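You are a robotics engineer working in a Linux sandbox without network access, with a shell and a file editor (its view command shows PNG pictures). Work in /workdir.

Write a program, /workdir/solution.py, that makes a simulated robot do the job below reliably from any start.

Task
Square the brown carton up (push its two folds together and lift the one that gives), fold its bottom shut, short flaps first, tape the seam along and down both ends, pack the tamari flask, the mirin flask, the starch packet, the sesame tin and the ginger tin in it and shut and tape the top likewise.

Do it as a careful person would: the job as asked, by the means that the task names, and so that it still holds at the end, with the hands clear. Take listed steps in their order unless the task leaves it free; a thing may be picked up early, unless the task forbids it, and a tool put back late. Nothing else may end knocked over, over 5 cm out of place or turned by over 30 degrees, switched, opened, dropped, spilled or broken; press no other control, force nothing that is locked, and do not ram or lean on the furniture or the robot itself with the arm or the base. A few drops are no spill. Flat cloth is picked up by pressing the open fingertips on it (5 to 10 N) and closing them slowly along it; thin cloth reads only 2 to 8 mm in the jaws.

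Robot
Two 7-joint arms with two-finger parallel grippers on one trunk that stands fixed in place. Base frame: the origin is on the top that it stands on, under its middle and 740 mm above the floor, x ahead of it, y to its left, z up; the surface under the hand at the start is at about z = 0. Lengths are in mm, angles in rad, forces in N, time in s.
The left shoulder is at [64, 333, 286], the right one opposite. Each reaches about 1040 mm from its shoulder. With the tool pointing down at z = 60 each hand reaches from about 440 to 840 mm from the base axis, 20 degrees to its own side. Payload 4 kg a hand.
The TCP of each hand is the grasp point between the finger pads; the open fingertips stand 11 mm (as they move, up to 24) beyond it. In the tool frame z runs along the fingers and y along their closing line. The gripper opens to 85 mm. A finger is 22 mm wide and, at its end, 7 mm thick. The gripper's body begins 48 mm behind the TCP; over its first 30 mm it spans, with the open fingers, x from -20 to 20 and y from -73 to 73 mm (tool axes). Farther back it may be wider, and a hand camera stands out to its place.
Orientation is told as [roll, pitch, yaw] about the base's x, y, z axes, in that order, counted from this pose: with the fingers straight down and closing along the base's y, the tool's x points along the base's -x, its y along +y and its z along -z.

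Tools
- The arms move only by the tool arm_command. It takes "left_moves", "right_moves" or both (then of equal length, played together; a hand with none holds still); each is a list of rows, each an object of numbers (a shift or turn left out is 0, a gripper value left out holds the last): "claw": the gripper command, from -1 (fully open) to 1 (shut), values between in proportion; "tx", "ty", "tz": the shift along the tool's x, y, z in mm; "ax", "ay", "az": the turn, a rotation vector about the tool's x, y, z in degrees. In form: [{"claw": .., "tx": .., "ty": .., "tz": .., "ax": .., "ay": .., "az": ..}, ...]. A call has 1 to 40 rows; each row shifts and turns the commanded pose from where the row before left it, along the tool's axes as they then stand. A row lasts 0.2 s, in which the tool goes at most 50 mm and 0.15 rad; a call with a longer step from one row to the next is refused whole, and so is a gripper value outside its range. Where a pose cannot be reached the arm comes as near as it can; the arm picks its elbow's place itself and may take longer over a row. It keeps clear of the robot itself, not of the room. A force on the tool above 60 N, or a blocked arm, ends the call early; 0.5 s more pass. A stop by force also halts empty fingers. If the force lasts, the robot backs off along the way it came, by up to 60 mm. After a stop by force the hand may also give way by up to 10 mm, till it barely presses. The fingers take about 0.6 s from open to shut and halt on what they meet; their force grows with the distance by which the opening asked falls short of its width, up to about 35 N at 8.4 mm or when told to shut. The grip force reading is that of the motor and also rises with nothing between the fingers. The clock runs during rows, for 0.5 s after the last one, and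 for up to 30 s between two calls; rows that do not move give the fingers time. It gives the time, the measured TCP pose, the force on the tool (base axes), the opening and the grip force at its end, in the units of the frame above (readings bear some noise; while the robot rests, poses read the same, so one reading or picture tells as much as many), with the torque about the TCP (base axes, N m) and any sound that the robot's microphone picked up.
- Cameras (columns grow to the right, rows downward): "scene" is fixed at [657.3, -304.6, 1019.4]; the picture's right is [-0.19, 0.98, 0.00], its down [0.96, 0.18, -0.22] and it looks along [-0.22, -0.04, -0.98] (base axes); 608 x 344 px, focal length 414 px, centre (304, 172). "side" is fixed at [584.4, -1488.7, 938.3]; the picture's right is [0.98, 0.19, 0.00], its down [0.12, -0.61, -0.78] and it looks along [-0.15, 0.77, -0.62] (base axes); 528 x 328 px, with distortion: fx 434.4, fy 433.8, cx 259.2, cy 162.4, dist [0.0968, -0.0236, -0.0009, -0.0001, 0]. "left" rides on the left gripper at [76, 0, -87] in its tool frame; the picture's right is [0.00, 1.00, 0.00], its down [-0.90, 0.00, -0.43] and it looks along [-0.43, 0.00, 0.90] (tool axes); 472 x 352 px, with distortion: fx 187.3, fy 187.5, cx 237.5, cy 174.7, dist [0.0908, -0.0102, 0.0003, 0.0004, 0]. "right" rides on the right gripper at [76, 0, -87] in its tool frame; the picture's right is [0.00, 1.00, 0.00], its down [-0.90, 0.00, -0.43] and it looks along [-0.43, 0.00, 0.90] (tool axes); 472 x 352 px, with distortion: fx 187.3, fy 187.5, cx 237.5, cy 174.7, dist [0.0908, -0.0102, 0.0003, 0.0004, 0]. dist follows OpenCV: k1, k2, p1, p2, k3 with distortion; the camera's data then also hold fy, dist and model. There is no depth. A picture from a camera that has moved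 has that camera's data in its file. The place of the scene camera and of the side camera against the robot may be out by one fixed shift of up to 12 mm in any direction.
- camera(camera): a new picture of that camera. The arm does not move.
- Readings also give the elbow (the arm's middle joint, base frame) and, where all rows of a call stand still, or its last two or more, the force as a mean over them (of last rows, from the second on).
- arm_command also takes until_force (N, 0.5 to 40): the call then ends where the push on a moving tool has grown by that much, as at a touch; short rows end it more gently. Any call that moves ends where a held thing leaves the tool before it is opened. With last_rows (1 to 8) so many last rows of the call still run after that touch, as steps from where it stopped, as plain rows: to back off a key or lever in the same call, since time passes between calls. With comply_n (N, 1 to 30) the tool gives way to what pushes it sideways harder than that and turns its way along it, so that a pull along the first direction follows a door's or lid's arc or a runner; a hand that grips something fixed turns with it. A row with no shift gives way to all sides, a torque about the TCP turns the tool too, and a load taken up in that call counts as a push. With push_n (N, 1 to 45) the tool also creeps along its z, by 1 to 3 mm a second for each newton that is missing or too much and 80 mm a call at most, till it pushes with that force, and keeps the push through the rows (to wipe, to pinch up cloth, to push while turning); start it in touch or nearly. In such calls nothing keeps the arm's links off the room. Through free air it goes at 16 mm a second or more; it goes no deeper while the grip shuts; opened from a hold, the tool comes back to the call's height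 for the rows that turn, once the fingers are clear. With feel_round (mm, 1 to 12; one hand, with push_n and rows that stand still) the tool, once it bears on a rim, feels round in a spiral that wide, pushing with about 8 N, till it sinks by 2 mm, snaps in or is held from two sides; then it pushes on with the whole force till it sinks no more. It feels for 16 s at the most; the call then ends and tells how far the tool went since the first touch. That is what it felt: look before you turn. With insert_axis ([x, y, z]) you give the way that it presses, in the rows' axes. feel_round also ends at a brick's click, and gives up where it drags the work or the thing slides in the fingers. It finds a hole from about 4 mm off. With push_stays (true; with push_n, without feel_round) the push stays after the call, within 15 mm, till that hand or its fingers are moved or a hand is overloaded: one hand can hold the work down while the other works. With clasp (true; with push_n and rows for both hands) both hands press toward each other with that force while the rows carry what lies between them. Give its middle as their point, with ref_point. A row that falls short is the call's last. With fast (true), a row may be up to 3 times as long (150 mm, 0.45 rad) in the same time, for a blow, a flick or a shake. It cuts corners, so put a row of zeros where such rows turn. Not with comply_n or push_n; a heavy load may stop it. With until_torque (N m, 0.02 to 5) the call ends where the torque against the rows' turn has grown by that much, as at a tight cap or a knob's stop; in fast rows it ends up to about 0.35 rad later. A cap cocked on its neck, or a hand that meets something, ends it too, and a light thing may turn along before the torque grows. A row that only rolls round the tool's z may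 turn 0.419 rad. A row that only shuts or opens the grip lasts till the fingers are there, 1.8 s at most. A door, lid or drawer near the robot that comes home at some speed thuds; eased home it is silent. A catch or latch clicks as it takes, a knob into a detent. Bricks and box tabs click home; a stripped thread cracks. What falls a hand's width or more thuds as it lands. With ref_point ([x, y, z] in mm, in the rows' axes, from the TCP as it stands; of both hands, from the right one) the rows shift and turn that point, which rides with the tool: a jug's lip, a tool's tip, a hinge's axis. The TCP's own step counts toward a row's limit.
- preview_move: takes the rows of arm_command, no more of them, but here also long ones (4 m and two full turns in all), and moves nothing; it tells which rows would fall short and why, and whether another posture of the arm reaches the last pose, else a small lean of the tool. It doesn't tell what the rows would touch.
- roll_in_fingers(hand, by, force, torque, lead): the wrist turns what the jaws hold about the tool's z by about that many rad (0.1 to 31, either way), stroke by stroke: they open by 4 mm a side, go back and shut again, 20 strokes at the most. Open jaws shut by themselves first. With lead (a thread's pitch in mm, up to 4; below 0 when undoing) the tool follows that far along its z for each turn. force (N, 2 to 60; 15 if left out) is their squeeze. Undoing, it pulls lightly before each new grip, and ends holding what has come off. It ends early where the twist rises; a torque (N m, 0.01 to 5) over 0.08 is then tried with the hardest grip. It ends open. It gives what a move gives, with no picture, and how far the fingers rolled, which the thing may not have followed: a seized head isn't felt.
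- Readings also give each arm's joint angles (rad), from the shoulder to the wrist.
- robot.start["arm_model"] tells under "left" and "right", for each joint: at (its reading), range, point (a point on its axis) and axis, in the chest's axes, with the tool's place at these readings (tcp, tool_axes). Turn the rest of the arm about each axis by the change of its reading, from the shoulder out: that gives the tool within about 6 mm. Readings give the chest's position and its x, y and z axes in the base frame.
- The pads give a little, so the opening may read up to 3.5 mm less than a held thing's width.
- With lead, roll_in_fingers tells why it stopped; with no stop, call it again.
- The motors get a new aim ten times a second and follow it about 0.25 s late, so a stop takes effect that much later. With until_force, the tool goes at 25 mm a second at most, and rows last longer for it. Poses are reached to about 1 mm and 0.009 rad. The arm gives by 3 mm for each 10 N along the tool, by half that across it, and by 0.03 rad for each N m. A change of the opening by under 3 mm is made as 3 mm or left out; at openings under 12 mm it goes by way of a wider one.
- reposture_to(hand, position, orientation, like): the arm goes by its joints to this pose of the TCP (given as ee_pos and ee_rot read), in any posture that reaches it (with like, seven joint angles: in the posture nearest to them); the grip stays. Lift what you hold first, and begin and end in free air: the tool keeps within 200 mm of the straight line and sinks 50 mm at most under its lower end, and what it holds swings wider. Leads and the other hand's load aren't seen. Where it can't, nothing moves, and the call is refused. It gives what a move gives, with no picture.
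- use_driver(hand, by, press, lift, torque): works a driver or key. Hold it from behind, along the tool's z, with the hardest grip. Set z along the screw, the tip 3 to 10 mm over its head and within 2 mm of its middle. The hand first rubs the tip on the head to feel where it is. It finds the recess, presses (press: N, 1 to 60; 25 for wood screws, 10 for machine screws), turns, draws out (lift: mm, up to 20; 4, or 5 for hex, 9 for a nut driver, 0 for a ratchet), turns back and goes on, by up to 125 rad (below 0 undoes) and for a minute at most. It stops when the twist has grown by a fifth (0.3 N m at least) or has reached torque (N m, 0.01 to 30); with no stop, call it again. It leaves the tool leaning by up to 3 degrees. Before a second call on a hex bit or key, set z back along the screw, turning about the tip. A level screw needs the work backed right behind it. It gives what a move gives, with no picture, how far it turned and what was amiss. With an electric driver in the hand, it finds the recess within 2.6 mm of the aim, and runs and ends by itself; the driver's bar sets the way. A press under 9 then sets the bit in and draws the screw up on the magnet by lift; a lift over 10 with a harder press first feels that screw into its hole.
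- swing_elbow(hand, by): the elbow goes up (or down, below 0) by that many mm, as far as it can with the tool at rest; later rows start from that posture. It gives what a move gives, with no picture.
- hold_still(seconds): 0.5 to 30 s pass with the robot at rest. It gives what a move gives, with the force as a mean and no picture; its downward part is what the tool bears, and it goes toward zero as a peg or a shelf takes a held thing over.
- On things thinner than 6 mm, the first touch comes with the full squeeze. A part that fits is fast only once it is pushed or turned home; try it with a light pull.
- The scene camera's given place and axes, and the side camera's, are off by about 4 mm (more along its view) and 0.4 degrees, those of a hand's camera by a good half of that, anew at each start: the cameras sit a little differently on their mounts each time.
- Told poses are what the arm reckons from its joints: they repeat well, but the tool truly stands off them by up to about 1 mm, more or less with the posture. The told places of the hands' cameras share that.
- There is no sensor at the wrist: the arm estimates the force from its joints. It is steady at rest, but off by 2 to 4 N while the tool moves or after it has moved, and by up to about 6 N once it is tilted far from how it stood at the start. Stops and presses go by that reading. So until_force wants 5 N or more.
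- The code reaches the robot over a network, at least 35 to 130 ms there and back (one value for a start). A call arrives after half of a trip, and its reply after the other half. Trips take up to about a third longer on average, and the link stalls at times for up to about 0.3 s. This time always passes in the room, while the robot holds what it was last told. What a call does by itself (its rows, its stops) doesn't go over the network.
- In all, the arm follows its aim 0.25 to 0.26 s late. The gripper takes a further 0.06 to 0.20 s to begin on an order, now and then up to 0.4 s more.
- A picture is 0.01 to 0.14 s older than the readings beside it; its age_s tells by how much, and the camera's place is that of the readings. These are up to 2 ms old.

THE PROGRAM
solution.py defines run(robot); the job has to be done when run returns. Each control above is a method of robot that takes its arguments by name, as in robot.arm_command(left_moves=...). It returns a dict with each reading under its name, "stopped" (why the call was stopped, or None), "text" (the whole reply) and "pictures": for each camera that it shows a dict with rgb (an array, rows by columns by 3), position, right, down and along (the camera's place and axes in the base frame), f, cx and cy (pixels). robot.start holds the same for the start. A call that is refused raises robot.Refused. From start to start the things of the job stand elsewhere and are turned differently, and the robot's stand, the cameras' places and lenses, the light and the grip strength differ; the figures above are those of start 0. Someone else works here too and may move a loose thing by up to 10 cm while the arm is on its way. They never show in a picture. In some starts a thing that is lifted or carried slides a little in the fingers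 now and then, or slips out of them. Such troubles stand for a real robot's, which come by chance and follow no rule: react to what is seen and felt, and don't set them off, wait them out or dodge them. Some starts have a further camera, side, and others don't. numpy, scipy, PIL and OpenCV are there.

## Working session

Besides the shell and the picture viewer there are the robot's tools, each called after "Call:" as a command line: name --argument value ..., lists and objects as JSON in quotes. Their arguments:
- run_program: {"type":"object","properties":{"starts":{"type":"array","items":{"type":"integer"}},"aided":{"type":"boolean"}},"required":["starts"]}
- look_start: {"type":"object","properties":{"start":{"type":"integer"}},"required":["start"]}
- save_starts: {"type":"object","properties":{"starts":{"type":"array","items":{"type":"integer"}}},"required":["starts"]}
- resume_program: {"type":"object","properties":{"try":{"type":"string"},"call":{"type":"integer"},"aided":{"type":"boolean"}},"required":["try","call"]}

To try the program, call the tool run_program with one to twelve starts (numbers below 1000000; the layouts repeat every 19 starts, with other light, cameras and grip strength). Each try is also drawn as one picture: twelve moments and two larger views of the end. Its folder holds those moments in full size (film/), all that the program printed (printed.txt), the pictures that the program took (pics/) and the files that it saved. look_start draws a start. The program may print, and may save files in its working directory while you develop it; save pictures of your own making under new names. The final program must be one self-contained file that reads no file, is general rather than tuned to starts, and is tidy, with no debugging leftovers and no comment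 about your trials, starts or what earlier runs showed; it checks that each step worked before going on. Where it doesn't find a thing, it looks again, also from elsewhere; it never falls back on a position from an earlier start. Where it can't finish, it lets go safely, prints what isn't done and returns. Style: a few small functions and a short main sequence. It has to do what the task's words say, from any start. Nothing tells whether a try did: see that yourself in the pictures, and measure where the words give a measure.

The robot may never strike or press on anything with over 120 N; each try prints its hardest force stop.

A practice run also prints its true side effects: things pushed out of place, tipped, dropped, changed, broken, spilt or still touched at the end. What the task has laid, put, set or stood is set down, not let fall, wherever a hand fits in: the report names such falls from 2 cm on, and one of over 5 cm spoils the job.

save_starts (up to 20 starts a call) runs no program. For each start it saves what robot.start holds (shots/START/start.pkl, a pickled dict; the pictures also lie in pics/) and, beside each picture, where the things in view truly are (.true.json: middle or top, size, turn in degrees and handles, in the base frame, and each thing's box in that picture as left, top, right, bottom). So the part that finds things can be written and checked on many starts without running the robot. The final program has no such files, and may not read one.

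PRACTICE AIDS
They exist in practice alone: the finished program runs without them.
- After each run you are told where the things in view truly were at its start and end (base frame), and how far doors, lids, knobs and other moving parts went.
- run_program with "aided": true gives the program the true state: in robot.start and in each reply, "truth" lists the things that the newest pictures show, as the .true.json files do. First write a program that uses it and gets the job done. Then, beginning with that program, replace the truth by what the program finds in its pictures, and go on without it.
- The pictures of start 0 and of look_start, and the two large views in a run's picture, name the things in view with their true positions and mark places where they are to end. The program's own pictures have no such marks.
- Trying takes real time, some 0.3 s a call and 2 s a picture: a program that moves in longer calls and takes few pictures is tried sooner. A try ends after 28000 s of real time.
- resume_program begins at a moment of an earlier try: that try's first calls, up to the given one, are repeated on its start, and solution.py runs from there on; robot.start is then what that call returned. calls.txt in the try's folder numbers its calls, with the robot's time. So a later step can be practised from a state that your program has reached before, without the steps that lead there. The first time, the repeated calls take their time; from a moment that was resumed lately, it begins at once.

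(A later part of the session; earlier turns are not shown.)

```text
start 417: the program ran to its end; ended at 1525 s after 845 calls; force stops 0; side effects: tape gun on the floor; picture: runs/106_start417/film.png
truly, at the start (base frame, mm): tamari flask middle [237.0, -413.0, 17.0], turned 150.0 degrees; brown carton inside top [408.0, -634.0, 74.0], turned -52.0 degrees; mirin flask middle [381.0, -211.0, 17.0], turned 37.0 degrees; starch packet middle [357.0, -341.0, 18.0], turned 128.0 degrees; sesame tin middle [365.0, -467.0, 19.0], turned -164.0 degrees; ginger tin middle [445.0, -323.0, 20.0], turned 79.0 degrees; brown carton left wall middle [422.0, -584.0, 8.0], turned to 2.0 degrees (shut 90.0, open 0.0); brown carton left bottom flap middle [359.0, -634.0, 8.0], turned to 0.0 degrees (shut 90.0, open 0.0); brown carton front bottom flap middle [375.0, -660.0, 2.0], turned to 0.0 degrees (shut 90.0, open 0.0); brown carton left top flap middle [485.0, -534.0, 8.0], turned to 0.0 degrees (shut 90.0, open 0.0); brown carton front top flap middle [506.0, -555.0, 2.0], turned to 0.0 degrees (shut 90.0, open 0.0); brown carton back wall middle [528.0, -717.0, 11.0], turned to 178.0 degrees (shut 90.0, open 0.0); brown carton back bottom flap middle [462.0, -769.0, 11.0], turned to 0.0 degrees (shut 90.0, open 0.0); brown carton back top flap middle [593.0, -665.0, 11.0], turned to 0.0 degrees (shut 90.0, open 0.0); brown carton right wall middle [546.0, -741.0, 4.0], turned to 2.0 degrees (shut 90.0, open 0.0); brown carton right bottom flap middle [484.0, -790.0, 4.0], turned to -0.0 degrees (shut 90.0, open 0.0)
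truly, at the end (base frame, mm): brown carton middle [184.0, -106.0, 119.0], turned -119.0 degrees; tamari flask middle [237.0, -413.0, 17.0], turned 150.0 degrees; brown carton inside top [246.0, -141.0, 161.0], turned -119.0 degrees; mirin flask middle [379.0, -214.0, 17.0], turned 29.0 degrees; starch packet middle [357.0, -340.0, 18.0], turned 128.0 degrees; sesame tin middle [365.0, -467.0, 19.0], turned -164.0 degrees; ginger tin middle [446.0, -323.0, 20.0], turned 79.0 degrees; brown carton front bottom flap middle [208.0, -120.0, 189.0], turned to 52.7 degrees (shut 90.0, open 0.0); brown carton back bottom flap middle [284.0, -163.0, 189.0], turned to 52.7 degrees (shut 90.0, open 0.0); brown carton right bottom flap middle [214.0, -199.0, 165.0], turned to 87.2 degrees (shut 90.0, open 0.0); brown carton left bottom flap middle [278.0, -84.0, 165.0], turned to 87.2 degrees (shut 90.0, open 0.0); brown carton right wall middle [196.0, -230.0, 119.0], turned to 89.6 degrees (shut 90.0, open 0.0); brown carton left wall middle [296.0, -53.0, 119.0], turned to 89.6 degrees (shut 90.0, open 0.0); brown carton back wall middle [308.0, -177.0, 119.0], turned to 90.4 degrees (shut 90.0, open 0.0); brown carton front top flap middle [184.0, -106.0, 35.0], turned to 1.2 degrees (shut 90.0, open 0.0); brown carton right top flap middle [196.0, -230.0, 39.0], turned to 0.3 degrees (shut 90.0, open 0.0)
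truly, parts that move: brown carton left wall turns from 90 (shut) to 0 (open) degrees: 2 at the start, 2 to 134.5 on the way, 89.6 at the end; brown carton left bottom flap turns from 90 (shut) to 0 (open) degrees: 0 at the start, 0 to 130.6 on the way, 87.2 at the end; brown carton front bottom flap turns from 90 (shut) to 0 (open) degrees: 0 at the start, -3.1 to 90.3 on the way, 52.7 at the end; brown carton left top flap turns from 90 (shut) to 0 (open) degrees: 0 at the start, -0.7 to 0 on the way, -0.3 at the end; brown carton front top flap turns from 90 (shut) to 0 (open) degrees: 0 at the start, -0.3 to 5.4 on the way, 1.2 at the end; brown carton back wall turns from 90 (shut) to 0 (open) degrees: 178 at the start, 45.5 to 178 on the way, 90.4 at the end; brown carton back bottom flap turns from 90 (shut) to 0 (open) degrees: 0 at the start, -59.5 to 90.3 on the way, 52.7 at the end; brown carton back top flap turns from 90 (shut) to 0 (open) degrees: 0 at the start, -6.6 to 1.2 on the way, 0.7 at the end
DROP tape gun run_tape:1166 [528.  67. 331.]
Trying again: stopped in row 1 (right hand): the held thing left the tool.
Trying again: cannot find the tape gun.
#303 back_off:744 out of reach
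Trying again: cannot find the overturned gun.
Trying again: cannot find the overturned gun.
Trying again: cannot find the overturned gun.
Trying again: cannot find the overturned gun.
Trying again: cannot find the overturned gun.
Trying again: cannot find the overturned gun.
Trying again: cannot find the overturned gun.
#643 back_off:744 stopped in row 3 (left hand): the held thing left the tool; the commanded pose is now the measured one
Trying again: cannot find the overturned gun.
Trying again: cannot find the overturned gun.
Trying again: cannot find the overturned gun.
Stopped: cannot find the overturned gun. Not done: shutting and taping its bottom, turning it over, packing it, shutting and taping its top, putting the tape gun back.
#844 back_off:744 stopped in row 3 (left hand): the held thing left the tool; the commanded pose is now the measured one
done
```

```bash
cd /workdir; grep -n "TROUBLE\|DROP" runs/106_start414/log.txt | cut -c1-170 | awk '!s[substr($0,index($0,":"))]++' | head -30; for r in runs/106_*; do grep -h "gained" $r/log.txt | awk '{printf "%s ", $4}'; echo; done
```

```text
18:TROUBLE raise_flap:811 the flap slid off the finger
157:DROP tape gun stow_gun:1142 [632.  -4. 261.]
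160:TROUBLE stow_gun:1142 stopped in row 1 (right hand): the held thing left the tool
244:TROUBLE pick:1327 stopped in row 2 (right hand): the held thing left the tool; the commanded pose is now the measured one
287:DROP starch packet put:1351 [441.  77. 249.]
290:TROUBLE put:1351 stopped in row 1 (right hand): the held thing left the tool
329:TROUBLE pick:1324 the sesame tin is not between the fingers
452:close_in:698 TROUBLE a move was refused: it found no way there; nothing moved
464:TROUBLE close_in:698 the right arm finds no way
736:TROUBLE fold_long_flaps:1009 out of reach
739:TROUBLE back_off:744 out of reach

0.27 0.04 0.29 0.30 0.29 0.28 
0.25 0.28 0.30 
0.04 0.29 0.29 0.30 0.29 0.29 
0.26 0.06 0.30 0.04 0.30 0.29 0.28 
0.26 0.28 0.30 0.29 0.27 
0.26 0.29 0.30 0.29 0.08 0.30 
```

```bash
cd /workdir; python - <<'EOF'
import cv2,numpy as np,glob
t=[]
for s in (410,411,412,413,414,415,416,417):
    fs=sorted(glob.glob(f'/workdir/runs/106_start{s}/film/*')); 
    im=cv2.imread(f'/workdir/runs/106_start{s}/film.png'); a=cv2.resize(im[618:982,0:640],(528,300),interpolation=cv2.INTER_AREA); cv2.putText(a,str(s),(5,290),0,.8,(0,0,255),2); t.append(a)
t.append(t[0]*0)
cv2.imwrite('/workdir/v/a.png',np.vstack([np.hstack(t[i:i+3]) for i in (0,3,6)])); print(fs)
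EOF
```

```text
['/workdir/runs/106_start417/film/00_0s.png', '/workdir/runs/106_start417/film/01_55s.png', '/workdir/runs/106_start417/film/02_93s.png', '/workdir/runs/106_start417/film/03_178s.png', '/workdir/runs/106_start417/film/04_249s.png', '/workdir/runs/106_start417/film/05_359s.png', '/workdir/runs/106_start417/film/06_507s.png', '/workdir/runs/106_start417/film/07_697s.png', '/workdir/runs/106_start417/film/08_911s.png', '/workdir/runs/106_start417/film/09_1130s.png', '/workdir/runs/106_start417/film/10_1331s.png', '/workdir/runs/106_start417/film/11_1525s.png']
```

View /workdir/v/a.png

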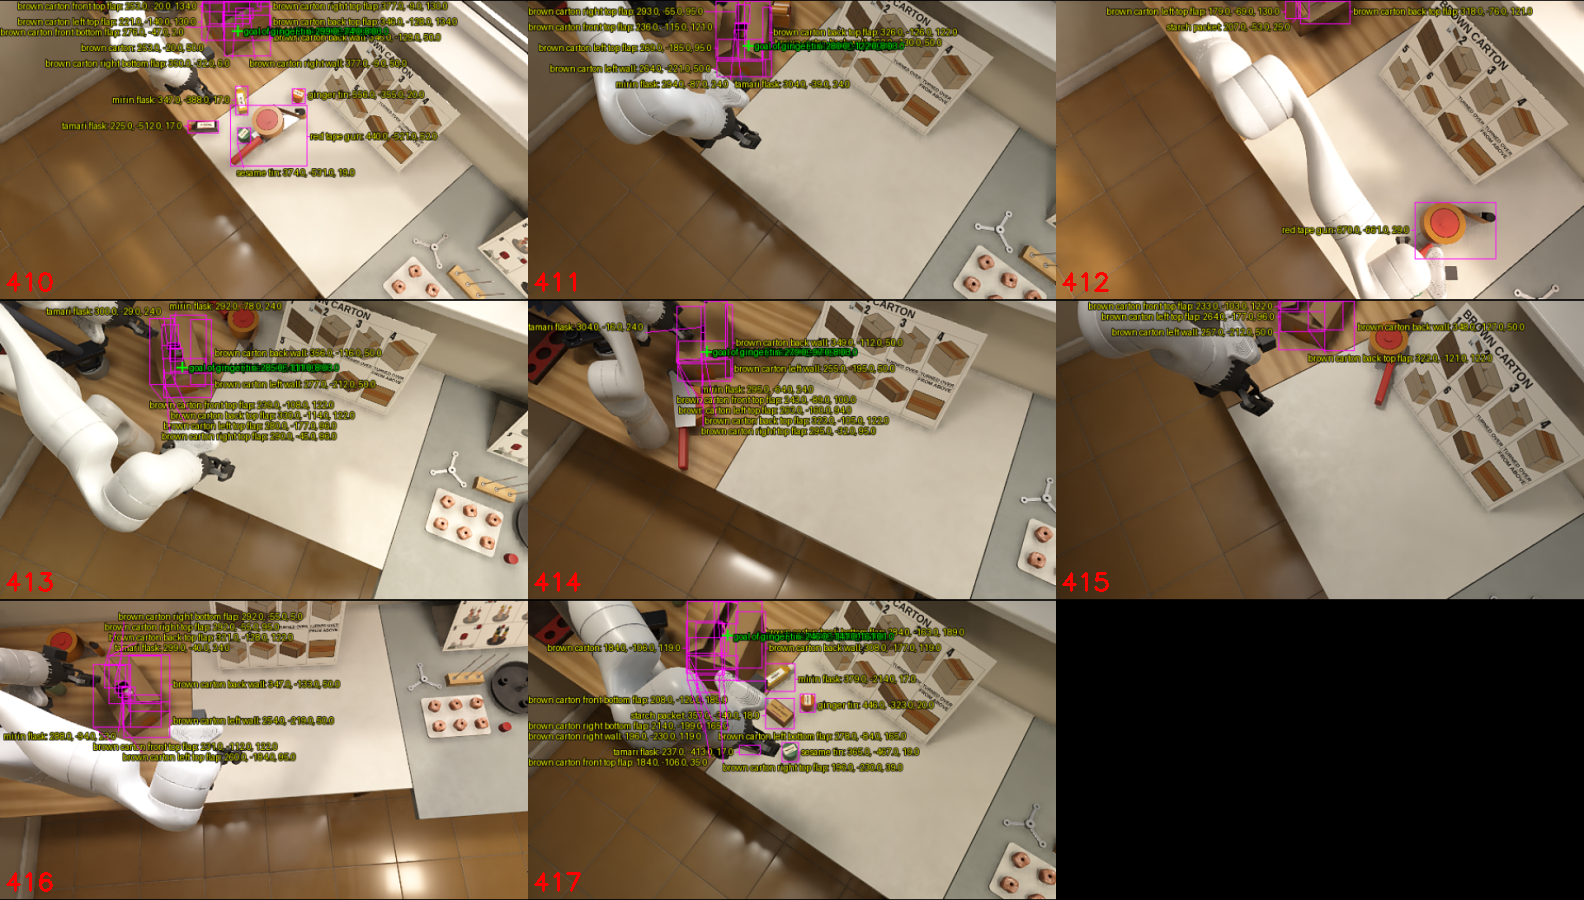

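```bash
cd /workdir; ls; cat build.sh; wc -l src/*.py final_v1.py; diff -r src src_v1 | head -300
```

```text
__pycache__
build.sh
data.py
dev.py
dry.py
dv.py
e_tmp.py
ed.py
ev.sh
faults.py
final.py
final_v1.py
lg.sh
lib.py
mont.py
old
pics
plan.py
prog.py
runs
shots
solution.py
src
src_v1
start0
steps.py
tm.py
util.py
v
whole.py
cd /workdir; cat src/a_base.py src/b_vision.py src/c_steps.py > prog.py; grep -v "NOTE" prog.py > final.py
   302 src/a_base.py
   348 src/b_vision.py
   763 src/c_steps.py
  1363 final_v1.py
  2776 total
diff -r src/a_base.py src_v1/a_base.py
208,210c208,209
<         self.carrying, self.box, self.lost_hold = None, None, False
<         self.places, self.looks = {}, {}  # where and how things were last seen
<         self.homes = {}  # where tools belong
---
>         self.carrying = self.box = None
>         self.places, self.homes = {}, {}  # where things were last seen, and where tools belong
diff -r src/b_vision.py src_v1/b_vision.py
144c144
< Look = namedtuple('Look', 'lines spots tones weights cell trust least size')
---
> Look = namedtuple('Look', 'lines spots tones weights cell trust least')
149c149
< def painted(cell, trust, least, *faces, size=None):
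---
> def painted(cell, trust, least, *faces):
165,166c165
<     return Look(np.vstack(lines), np.array(spots), tones(colours), np.float32(weights),
<                 cell, trust, least, size)
---
>     return Look(np.vstack(lines), np.array(spots), tones(colours), np.float32(weights), cell, trust, least)
170,189c169,176
<     """A flask's looks: with its label up, and rolled over."""
<     neck = [(23, -13), (39, -7.5), (39, 7.5), (23, 13)], 22, body
<     bare = neck, (oblong(-54, 23.5, -16, 16), 28, body), (oblong(39.5, 54, -10, 10), 22, cap)
<     label = oblong(-44.5, 16, -11, 11), 33, LABEL
<     return [painted(6.7, 1.2, 1.03, *faces, size=(108, 33, 33)) for faces in ((*bare, label), bare)]
< 
< 
< def packet(body):
<     """A packet's looks: lying flat, and on its narrow side."""
<     return [painted(8, .25, .71, (oblong(-37, 37, -half, half), size[2], body), size=size)
<             for half, size in ((21, (75, 45, 36)), (17, (75, 36, 45)))]
< 
< 
< def tin(width, height, body):
<     """A tin's looks: upright, upside down, and on its side."""
<     end, label = (disc(0, 0, width / 2), height, body), (oblong(-17, 17, -10, 10), height, LABEL)
<     side = oblong(-width / 2, width / 2, -height / 2, height / 2), 28, body
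<     return [painted(6, 1.2, 1.03, end, label, size=(width, width, height)),
<             painted(6, 1.2, 1.22, end, size=(width, width, height)),
<             painted(6, 1.2, 1.1, side, size=(width, height, 40))]
---
>     neck = [(23, -13), (39, -7.5), (39, 7.5), (23, 13)]
>     return painted(6.7, 1.2, 1.03, (neck, 22, body), (oblong(-54, 23.5, -16, 16), 28, body),
>                    (oblong(-44.5, 16, -11, 11), 33, LABEL), (oblong(39.5, 54, -10, 10), 22, cap))
> 
> 
> def tin(radius, height, body):
>     return painted(6, 1.2, 1.03, (disc(0, 0, radius), height, body),
>                    (oblong(-17, 17, -10, 10), height, LABEL))
194,205c181,192
<          'starch packet': packet((180, 140, 90)),
<          'sesame tin': tin(45, 38, (55, 125, 90)),
<          'ginger tin': tin(43, 40, (210, 115, 60)),
<          'carton': [painted(20, .5, .56, (oblong(-167, -33, -117, 117), 7, KRAFT),
<                             (oblong(-27, 167, -120, 120), 13, KRAFT),
<                             (oblong(-170, 170, -48, 48), 12, KRAFT))],
<          'tape gun': [painted(14, .8, .85, (oblong(-150, -22, -28, -8), 42, RED),
<                               (disc(36.5, 9.5, 54), 55, TAPE), (disc(36.5, 9.5, 38), 55, RED),
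<                               (disc(142, -50.5, 11.5), 55, (45, 45, 45)))],
<          'overturned gun': [painted(14, .8, .85, (oblong(-150, -40, 8, 28), 38, RED),
<                                     (disc(36.5, -9.5, 54), 54, TAPE), (disc(36.5, -9.5, 38), 54, RED),
<                                     ([(-41, -20), (64, -21), (148, 52), (-41, 35)], 58, (220, 220, 220)))]}
---
>          'starch packet': painted(8, .25, .71, (oblong(-37, 37, -21, 21), 36, (180, 140, 90))),
>          'sesame tin': tin(22.5, 38, (55, 125, 90)),
>          'ginger tin': tin(21.5, 40, (210, 115, 60)),
>          'carton': painted(20, .5, .56, (oblong(-167, -33, -117, 117), 7, KRAFT),
>                            (oblong(-27, 167, -120, 120), 13, KRAFT),
>                            (oblong(-170, 170, -48, 48), 12, KRAFT)),
>          'tape gun': painted(14, .8, .85, (oblong(-150, -22, -28, -8), 42, RED),
>                              (disc(36.5, 9.5, 54), 55, TAPE), (disc(36.5, 9.5, 38), 55, RED),
>                              (disc(142, -50.5, 11.5), 55, (45, 45, 45))),
>          'overturned gun': painted(14, .8, .85, (oblong(-150, -40, 8, 28), 38, RED),
>                                    (disc(36.5, -9.5, 54), 54, TAPE), (disc(36.5, -9.5, 38), 54, RED),
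>                                    ([(-41, -20), (64, -21), (148, 52), (-41, 35)], 58, (220, 220, 220)))}
213,229c200,206
< def locate(bot, views, name, middle, reach, swing=180, doubt=0):
<     """The frame of a thing that lies within this reach and swing of the middle, or None.
< 
<     Once anything has fallen, the thing may show any of its looks; the one seen is noted.
<     """
<     def match(look):
<         frame, rating = best_frame(partial(likeness, views, look), middle, reach, min(1.4 * look.cell, 20),
<                                    swing if len(looks) == 1 else 180, 20)
<         NOTE.append(rating - look.least)
<         return rating - look.least, frame, look
< 
<     looks = LOOKS[name] if bot.lost_hold else LOOKS[name][:1]
<     margin, frame, look = max(map(match, looks), key=lambda found: found[0])
<     NOTE.append(np.array([margin, *NOTE[-len(looks):]]))
<     if margin > -doubt:
<         bot.looks[name] = look
<         return frame
---
> def locate(views, name, middle, reach, swing=180, doubt=0):
>     """The frame of a thing that lies within this reach and swing of the middle, or None."""
>     look = LOOKS[name]
>     step = min(1.4 * look.cell, 20)
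>     frame, rating = best_frame(partial(likeness, views, look), middle, reach, step, swing, 20)
>     NOTE.append(rating - look.least)
>     return frame if rating > look.least - doubt else None
232c209
< def slide_in_jaws(view, look, tool, grasp):
---
> def slide_in_jaws(view, name, tool, grasp):
236c213
<     ratings = likeness([view], look, frames, 1)
---
>     ratings = likeness([view], LOOKS[name], frames, 1)
317,331d293
< 
< 
< def contents(view, box):
<     """The tones inside the open carton, as a map with a cell every 2 mm."""
<     grid = np.moveaxis(np.mgrid[-100:101:2, -70:71:2, 35:36], 0, -1)[:, :, 0]
<     return view.read('tones', view.pixels(grid, box.frame), 1)
< 
< 
< def has_gained(before, after):
<     """Whether a patch of a good's size differs between two such maps, however they are nudged."""
<     after = after - np.median(after - before, axis=(0, 1))
<     nudged = [np.roll(before, cells - 2, (0, 1)) for cells in np.argwhere(np.ones((5, 5)))]
<     change = np.linalg.norm(after - nudged, axis=-1).min(axis=0)[2:-2, 2:-2]
<     NOTE.append(cv2.blur(np.minimum(change, .3), (15, 15)).max())
<     return cv2.blur(np.minimum(change, .3), (15, 15)).max() > .18
diff -r src/c_steps.py src_v1/c_steps.py
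33c33
<             frame = None if name in bot.places else locate(bot, views, name, area, reach, 180, doubt)
---
>             frame = None if name in bot.places else locate(views, name, area, reach, 180, doubt)
49c49
<         seen = locate(bot, [bot.look(R)], name, expected, 110, 40, doubt)
---
>         seen = locate([bot.look(R)], name, expected, 110, 40, doubt)
85d84
<     bot.lost_hold |= bool(bot.carrying)
228c227
<     flat = find_carton(bot, lambda views: locate(bot, views, 'carton', LYING, 110, 30, .2))
---
>     flat = find_carton(bot, lambda views: locate(views, 'carton', LYING, 110, 30, .2))
565,570c564,569
< Good = namedtuple('Good', 'slot attitude sidestep')
< GOODS = {'tamari flask': Good((72, -8, 8), lean(-25, 0, 90), 0),
<          'mirin flask': Good((34, -8, 8), lean(0, 0, 90), 12),
<          'starch packet': Good((-63, -8, 8), lean(25, 0, 90), 0),
<          'sesame tin': Good((-16, 33, 4), lean(0, -20, 0), 0),
<          'ginger tin': Good((-16, -33, 4), lean(0, 20, 0), 0)}
---
> Good = namedtuple('Good', 'size slot attitude sidestep')
> GOODS = {'tamari flask': Good((108, 33, 33), (72, -8, 8), lean(-25, 0, 90), 0),
>          'mirin flask': Good((108, 33, 33), (34, -8, 8), lean(0, 0, 90), 12),
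>          'starch packet': Good((75, 45, 36), (-63, -8, 8), lean(25, 0, 90), 0),
>          'sesame tin': Good((45, 45, 38), (-16, 33, 4), lean(0, -20, 0), 0),
>          'ginger tin': Good((43, 43, 40), (-16, -33, 4), lean(0, 20, 0), 0)}
643c642
< def choose_grasp(size, frame, blocks):
---
> def choose_grasp(name, frame, blocks):
650c649
<     length, width, height = size
---
>     length, width, height = GOODS[name].size
655c654
<     check(choices, 'one of the goods lies out of reach')
---
>     check(choices, f'the {name} lies out of reach')
661,664c660
<     def hover(frame):
<         return raised(choose_grasp(bot.looks[name].size, frame, blocks), 110)
< 
<     blocks = [(bot.places[other], bot.looks[other].size) for other in GOODS
---
>     blocks = [(bot.places[other], GOODS[other].size) for other in GOODS
666a663
>     width = GOODS[name].size[1]
668,669c665,666
<     frame = close_in(bot, name, hover)
<     grasp, width = raised(hover(frame), -110), bot.looks[name].size[1]
---
>     frame = close_in(bot, name, lambda frame: raised(choose_grasp(name, frame, blocks), 110))
>     grasp = choose_grasp(name, frame, blocks)
683c680
<     width = bot.looks[name].size[1]
---
>     width = GOODS[name].size[1]
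695c692
<         block = np.multiply(look.size, np.argwhere(np.ones((2, 2, 2))) - [.5, .5, 0])
---
>         block = np.multiply(size, np.argwhere(np.ones((2, 2, 2))) - [.5, .5, 0])
700c697
<     look, (slot, attitude, sidestep) = bot.looks[name], GOODS[name]
---
>     size, slot, attitude, sidestep = GOODS[name]
704c701
<     slide = slide_in_jaws(views[1], look, bot.tool(R), grasp)
---
>     slide = slide_in_jaws(views[1], name, bot.tool(R), grasp)
718,719c715
< def look_inside(bot):
<     bot.travel(L, REST)
---
> def is_packed(bot, name, doubt=0):
721c717
<     return contents(bot.look(R), bot.box)
---
>     return locate([bot.look(R)], name, raised(bot.box.frame, 8), 80, 180, doubt) is not None
724,725c720,721
< def pack_good(bot, name, before):
<     """Pack a good, unless it has slipped out of the fingers into the carton."""
---
> def pack_good(bot, name):
>     """Pack a good, unless it was lost from sight and turns out to lie in the carton."""
727c723
<     if name in bot.places or not has_gained(before, look_inside(bot)):
---
>     if name in bot.places or not is_packed(bot, name):
729c725
<         check(has_gained(before, look_inside(bot)), f'the {name} is not in the carton')
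---
>         check(is_packed(bot, name, .12), f'the {name} is not in the carton')
738c734
<         retry(pack_good, bot, name, look_inside(bot))
---
>         retry(pack_good, bot, name)
```

```bash
cd /workdir; cat src/a_base.py
```

```text
"""Square up a flat carton, tape its bottom, pack five goods into it and tape its top.

Lengths are in mm and angles in degrees; poses are 4 x 4 matrices in the table frame, which is
the base frame turned so that x runs along the table and y toward the wall.
"""
import re
from collections import namedtuple
from contextlib import suppress
from functools import partial

import cv2
import numpy as np
from scipy.spatial.transform import Rotation

L, R = HANDS = 'left', 'right'
X, Y, Z = np.eye(3)
inv = np.linalg.inv
NOTE = []


class Trouble(Exception):
    """A step did not go as planned."""


class Blocked(Trouble):
    """The robot refused a move."""


def check(good, complaint):
    if not good:
        raise Trouble(complaint)


# ---------------------------------------------------------------- geometry

def sin(degrees):
    return np.sin(np.radians(degrees))


def cos(degrees):
    return np.cos(np.radians(degrees))


def unit(vector):
    return np.asarray(vector, float) / np.linalg.norm(vector)


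def pose(point, axes=np.eye(3)):
    frame = np.eye(4)
    frame[:3, :3], frame[:3, 3] = axes, point
    return frame


def shift(*offset):
    return pose(np.ravel(offset))


def turn(axis, degrees):
    return pose(0, Rotation.from_rotvec(axis * np.radians(degrees)).as_matrix())


def spot(x, y, yaw, z=0):
    return shift(x, y, z) @ turn(Z, yaw)


def aim(point, z, x=None, y=None):
    """The frame at a point with this z axis and its x (or y) axis near the one given."""
    z = unit(z)
    x = np.cross(y, z) if x is None else np.asarray(x, float)
    x = unit(x - z * (x @ z))
    return pose(point, np.column_stack([x, np.cross(z, x), z]))


def at(frame, points):
    return np.asarray(points, float) @ frame[:3, :3].T + frame[:3, 3]


def raised(frame, height):
    return shift(0, 0, height) @ frame


def backed(tool, distance):
    return tool @ shift(0, 0, -distance)


def rotation_between(a, b):
    return Rotation.from_matrix(a[:3, :3].T @ b[:3, :3]).as_rotvec()


def blend(a, b, share):
    part = Rotation.from_rotvec(rotation_between(a, b) * share).as_matrix()
    return pose(a[:3, 3] + share * (b[:3, 3] - a[:3, 3]), a[:3, :3] @ part)


def gap(a, b):
    """Distance and angle between two poses."""
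    return np.linalg.norm(a[:3, 3] - b[:3, 3]), np.degrees(np.linalg.norm(rotation_between(a, b)))


def near(a, b, distance, angle):
    return np.all(np.less(gap(a, b), (distance, angle)))


# ---------------------------------------------------------------- arms and hands

BASE = turn(Z, 45)
DOWN = aim(0, -Z, x=X)
CAMERA = aim([76, 0, -87], [-.431, 0, .902], x=Y)
SHOULDER = {L: at(BASE, [60, 330, 286]), R: at(BASE, [60, -330, 286])}
UPPER_ARM, FOREARM, WRIST = 421, 314.4, 309.5
JOINT_RANGE = np.array([3.05, 2.2, 3.05, 2.53, 3.05, 2.04, 3.05])


def tip(width):
    """How far the fingertips stand beyond the TCP at this opening."""
    return 24 - 57 * (1 - np.sqrt(1 - ((width / 2 - 5) / 57) ** 2))


def lean(toward_x, toward_y, spin):
    """Fingers down with the camera at heading spin, and the wrist leaning toward +x and +y."""
    return turn(X, -toward_y) @ turn(Y, toward_x) @ turn(Z, spin) @ DOWN


def slant(heading, angle, spin=0):
    """Fingers slanting toward a heading; the camera is on that side, or spin from it."""
    return turn(Z, heading) @ turn(Y, -angle) @ turn(Z, spin) @ DOWN


def touch(frame, attitude, point, normal=Z, width=0):
    """The tool pose whose fingertips lie against the plane through a point of the frame."""
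    across = np.abs(normal @ attitude[:3, :3])
    stand_off = 10 * across[0] + (width / 2 + 6) * across[1]
    return backed(frame @ shift(point + normal * stand_off) @ attitude, tip(width))


def watch(eye, target, top, tilt):
    """The tool pose whose camera sees the target tilt degrees above the picture's middle."""
    view = aim(eye, np.subtract(target, eye), y=-np.asarray(top, float))
    return view @ turn(X, -tilt) @ inv(CAMERA)


def limbs(hand, tool, swivel=0):
    """Elbow and wrist, from the shoulder, with the elbow swivelled out of its highest place."""
    wrist = at(tool, [0, 0, -WRIST]) - SHOULDER[hand]
    span, along = np.clip(np.linalg.norm(wrist), 110, 735), unit(wrist)
    up = unit(Z - along * along[2])
    foot = (UPPER_ARM ** 2 - FOREARM ** 2 + span ** 2) / (2 * span)
    outward = up * cos(swivel) + np.cross(along, up) * sin(swivel)
    return foot * along + np.sqrt(UPPER_ARM ** 2 - foot ** 2) * outward, wrist


def posture(hand, tool, swivel=0):
    """The joint angles (rad) that put the tool there with the elbow up."""
    elbow, wrist = (point @ BASE[:3, :3] for point in limbs(hand, tool, swivel))
    q1, q2 = np.arctan2(elbow[1], elbow[0]), np.arccos(elbow[2] / UPPER_ARM)
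    if elbow[:2] @ wrist[:2] < 0:
        q1, q2 = q1 - np.copysign(np.pi, q1), -q2
    upper = Rotation.from_euler('ZY', [q1, q2]).as_matrix()
    forearm = unit(wrist - elbow) @ upper
    q3, q4 = np.arctan2(forearm[1], forearm[0]), np.arccos(forearm[2])
    lower = upper @ Rotation.from_euler('ZY', [q3, q4]).as_matrix()
    rest = lower.T @ (inv(BASE) @ tool @ turn(Z, 180))[:3, :3]
    q5, q6, q7 = Rotation.from_matrix(rest).as_euler('ZYZ')
    side = 1 if hand == L else -1
    return np.array([-side * q1, q2, side * q3, q4, side * q5, q6, side * q7])


def reaches(hand, *tools):
    """Whether the arm takes all these poses with some play left in its joints."""
    return all(np.linalg.norm(limbs(hand, tool)[1]) < 725
               and np.all(np.abs(posture(hand, tool)) < JOINT_RANGE - .06) for tool in tools)


def hand_balls(tool, width):
    """Centres and radii of balls that fill the hand."""
    end = tip(width)
    finger = [(x, width / 2 + 3.5, end - z, 4.5) for x in (-6, 6) for z in (4, 12, 20)]
    finger += [(x, width / 2 + 8, end - 32, 8) for x in (-6, 6)]
    finger += [(0, width / 2 + 12, end - 48, 14), (0, width / 5 + 40, -58, 16),
               (0, width / 8 + 46, -74, 17), (55, 25, -175, 20)]
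    body = [(0, 0, -68, 21), (76, 0, -97, 24), (50, 0, -115, 14), (-52, 0, -118, 24)]
    body += [(0, 0, -z, 42) for z in range(100, 320, 35)]
    balls = np.vstack([finger, np.multiply(finger, [1, -1, 1, 1]), body])
    return at(tool, balls[:, :3]), balls[:, 3]


def clearance(hand, tool, width, blocks):
    """The hand's distance from its own arm and from blocks, each a frame on the table and a size."""
    centres, radii = hand_balls(tool, width)
    elbow = limbs(hand, tool)[0]
    arm = SHOULDER[hand] + np.vstack([np.linspace(-250 * Z, 0, 6), np.linspace(0, .8 * elbow, 8)])
    distances = [np.linalg.norm(centres[:, None] - arm, axis=2).min(axis=1) - 65]
    for frame, size in blocks:
        half = np.divide(size, 2)
        outside = np.abs(at(inv(frame), centres) - half * Z) - half
        distances.append(np.linalg.norm(np.maximum(outside, 0), axis=1))
    return (np.array(distances) - radii).min()


class Bot:
    """The robot, steered by poses in the table frame."""

    def __init__(self, robot):
        self.robot, self.state = robot, robot.start
        self.goal = {hand: self.tool(hand) for hand in HANDS}
        self.mounts = {hand: mount_error(View(robot.start['pictures'][hand]), self.tool(hand),
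                                         self.width(hand)) for hand in HANDS}
        self.carrying, self.box, self.lost_hold = None, None, False
        self.places, self.looks = {}, {}  # where and how things were last seen
        self.homes = {}  # where tools belong

    def tool(self, hand):
        axes = Rotation.from_euler('xyz', self.state[hand + '_ee_rot']).as_matrix()
        return BASE @ pose(self.state[hand + '_ee_pos'], axes) @ turn(Y, 180)

    def width(self, hand):
        return self.state[hand + '_gripper_width']

    def call(self, control, **arguments):
        """Use a control, and tell what stopped it short, if anything."""
        try:
            self.state = getattr(self.robot, control)(**arguments)
        except self.robot.Refused as refusal:
            raise Blocked(f'a move was refused: {refusal}')
        stop = self.state['stopped'] or ('out of reach' in self.state['text'] and 'out of reach')
        if stop or 'push_n' in arguments:
            self.goal.update({hand: self.tool(hand) for hand in HANDS
                              if self.state['stopped'] or hand + '_moves' in arguments})
        return stop

    def move(self, left=None, right=None, jaws=None, step=45, swing=8, wait=0, **options):
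        """Play a pose or a list of poses on each hand; jaws holds new openings by hand."""
        paths = {hand: list(np.reshape(path, (-1, 4, 4)))
                 for hand, path in zip(HANDS, (left, right)) if path is not None}
        tracks = {hand: [self.goal[hand]] for hand in paths}
        for stations in zip(*paths.values()):
            legs = [(track, track[-1], end) for track, end in zip(tracks.values(), stations)]
            count = max(int(max(np.divide(gap(a, b), (step, swing))) + .999) for _, a, b in legs)
            for track, a, b in legs:
                track += [blend(a, b, share) for share in np.linspace(0, 1, max(count, 1) + 1)[1:]]
        for track in tracks.values():
            track += [track[-1]] * wait
        for first in range(0, len(track) - 1, 40):
            parts = {hand: track[first:first + 41] for hand, track in tracks.items()}
            self.goal.update({hand: part[-1] for hand, part in parts.items()})
            moves = {hand + '_moves': rows(part, (jaws or {}).get(hand)) for hand, part in parts.items()}
            stop = self.call('arm_command', **moves, **options)
            parted = re.search(r'row (\d+) \((\w+) hand\): the held thing left', stop or '')
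            if parted and not (self.carrying and parted[2] == R):  # a hand that only pressed came free
                rest = {hand: track[first + int(parted[1]):] for hand, track in tracks.items()}
                return self.move(**rest, jaws=jaws, step=step, **options)
            if stop and 'until_force' in options:
                return
            check(not stop, stop)

    def go(self, hand, path, width=None, **options):
        self.move(**{hand: path}, jaws={hand: width}, **options)

    def feel(self, hand, tool, step=5):
        """Go toward a pose, and stop at a touch."""
        self.go(hand, tool, step=step, until_force=9)

    def grip(self, hand, width):
        self.go(hand, self.goal[hand], width)

    def grip_both(self, left, right):
        self.move(self.goal[L], self.goal[R], {L: left, R: right}, wait=3)

    def travel(self, hand, tool, swivel=0):
        """Go through free air by the joints, into the elbow-up posture."""
        def reposture(goal):
            target = inv(BASE) @ goal @ turn(Y, 180)
            stop = self.call('reposture_to', hand=hand, position=target[:3, 3].tolist(),
                             orientation=Rotation.from_matrix(target[:3, :3]).as_euler('xyz').tolist(),
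                             like=posture(hand, goal, swivel).tolist())
            check(not stop, stop)
            self.goal[hand] = goal

        halfway = raised(blend(self.goal[hand], tool, .5), 50)
        for goal in (tool, halfway, tool, tool) * 3:  # the robot does not always find a way at once
            if near(self.goal[hand], tool, .1, .1):
                return
            with suppress(Blocked):
                reposture(goal)
        check(near(self.goal[hand], tool, .1, .1), f'the {hand} arm finds no way')

    def look(self, camera):
        picture = self.robot.camera(camera=camera)['pictures'][camera]
        hands = [(self.tool(hand), self.width(hand)) for hand in HANDS]
        return View(picture, hands, self.mounts[camera])


def rows(track, width):
    """The arm_command rows that lead along a list of poses."""
    result = []
    for a, b in zip(track, track[1:]):
        step = *(inv(a) @ b)[:3, 3], *np.degrees(rotation_between(a, b))
        result.append(dict(zip(('tx', 'ty', 'tz', 'ax', 'ay', 'az'), map(float, step))))
    if width is not None:
        result[0]['claw'] = float(np.clip(1 - 2 * width / 85, -1, 1))
    return result
```

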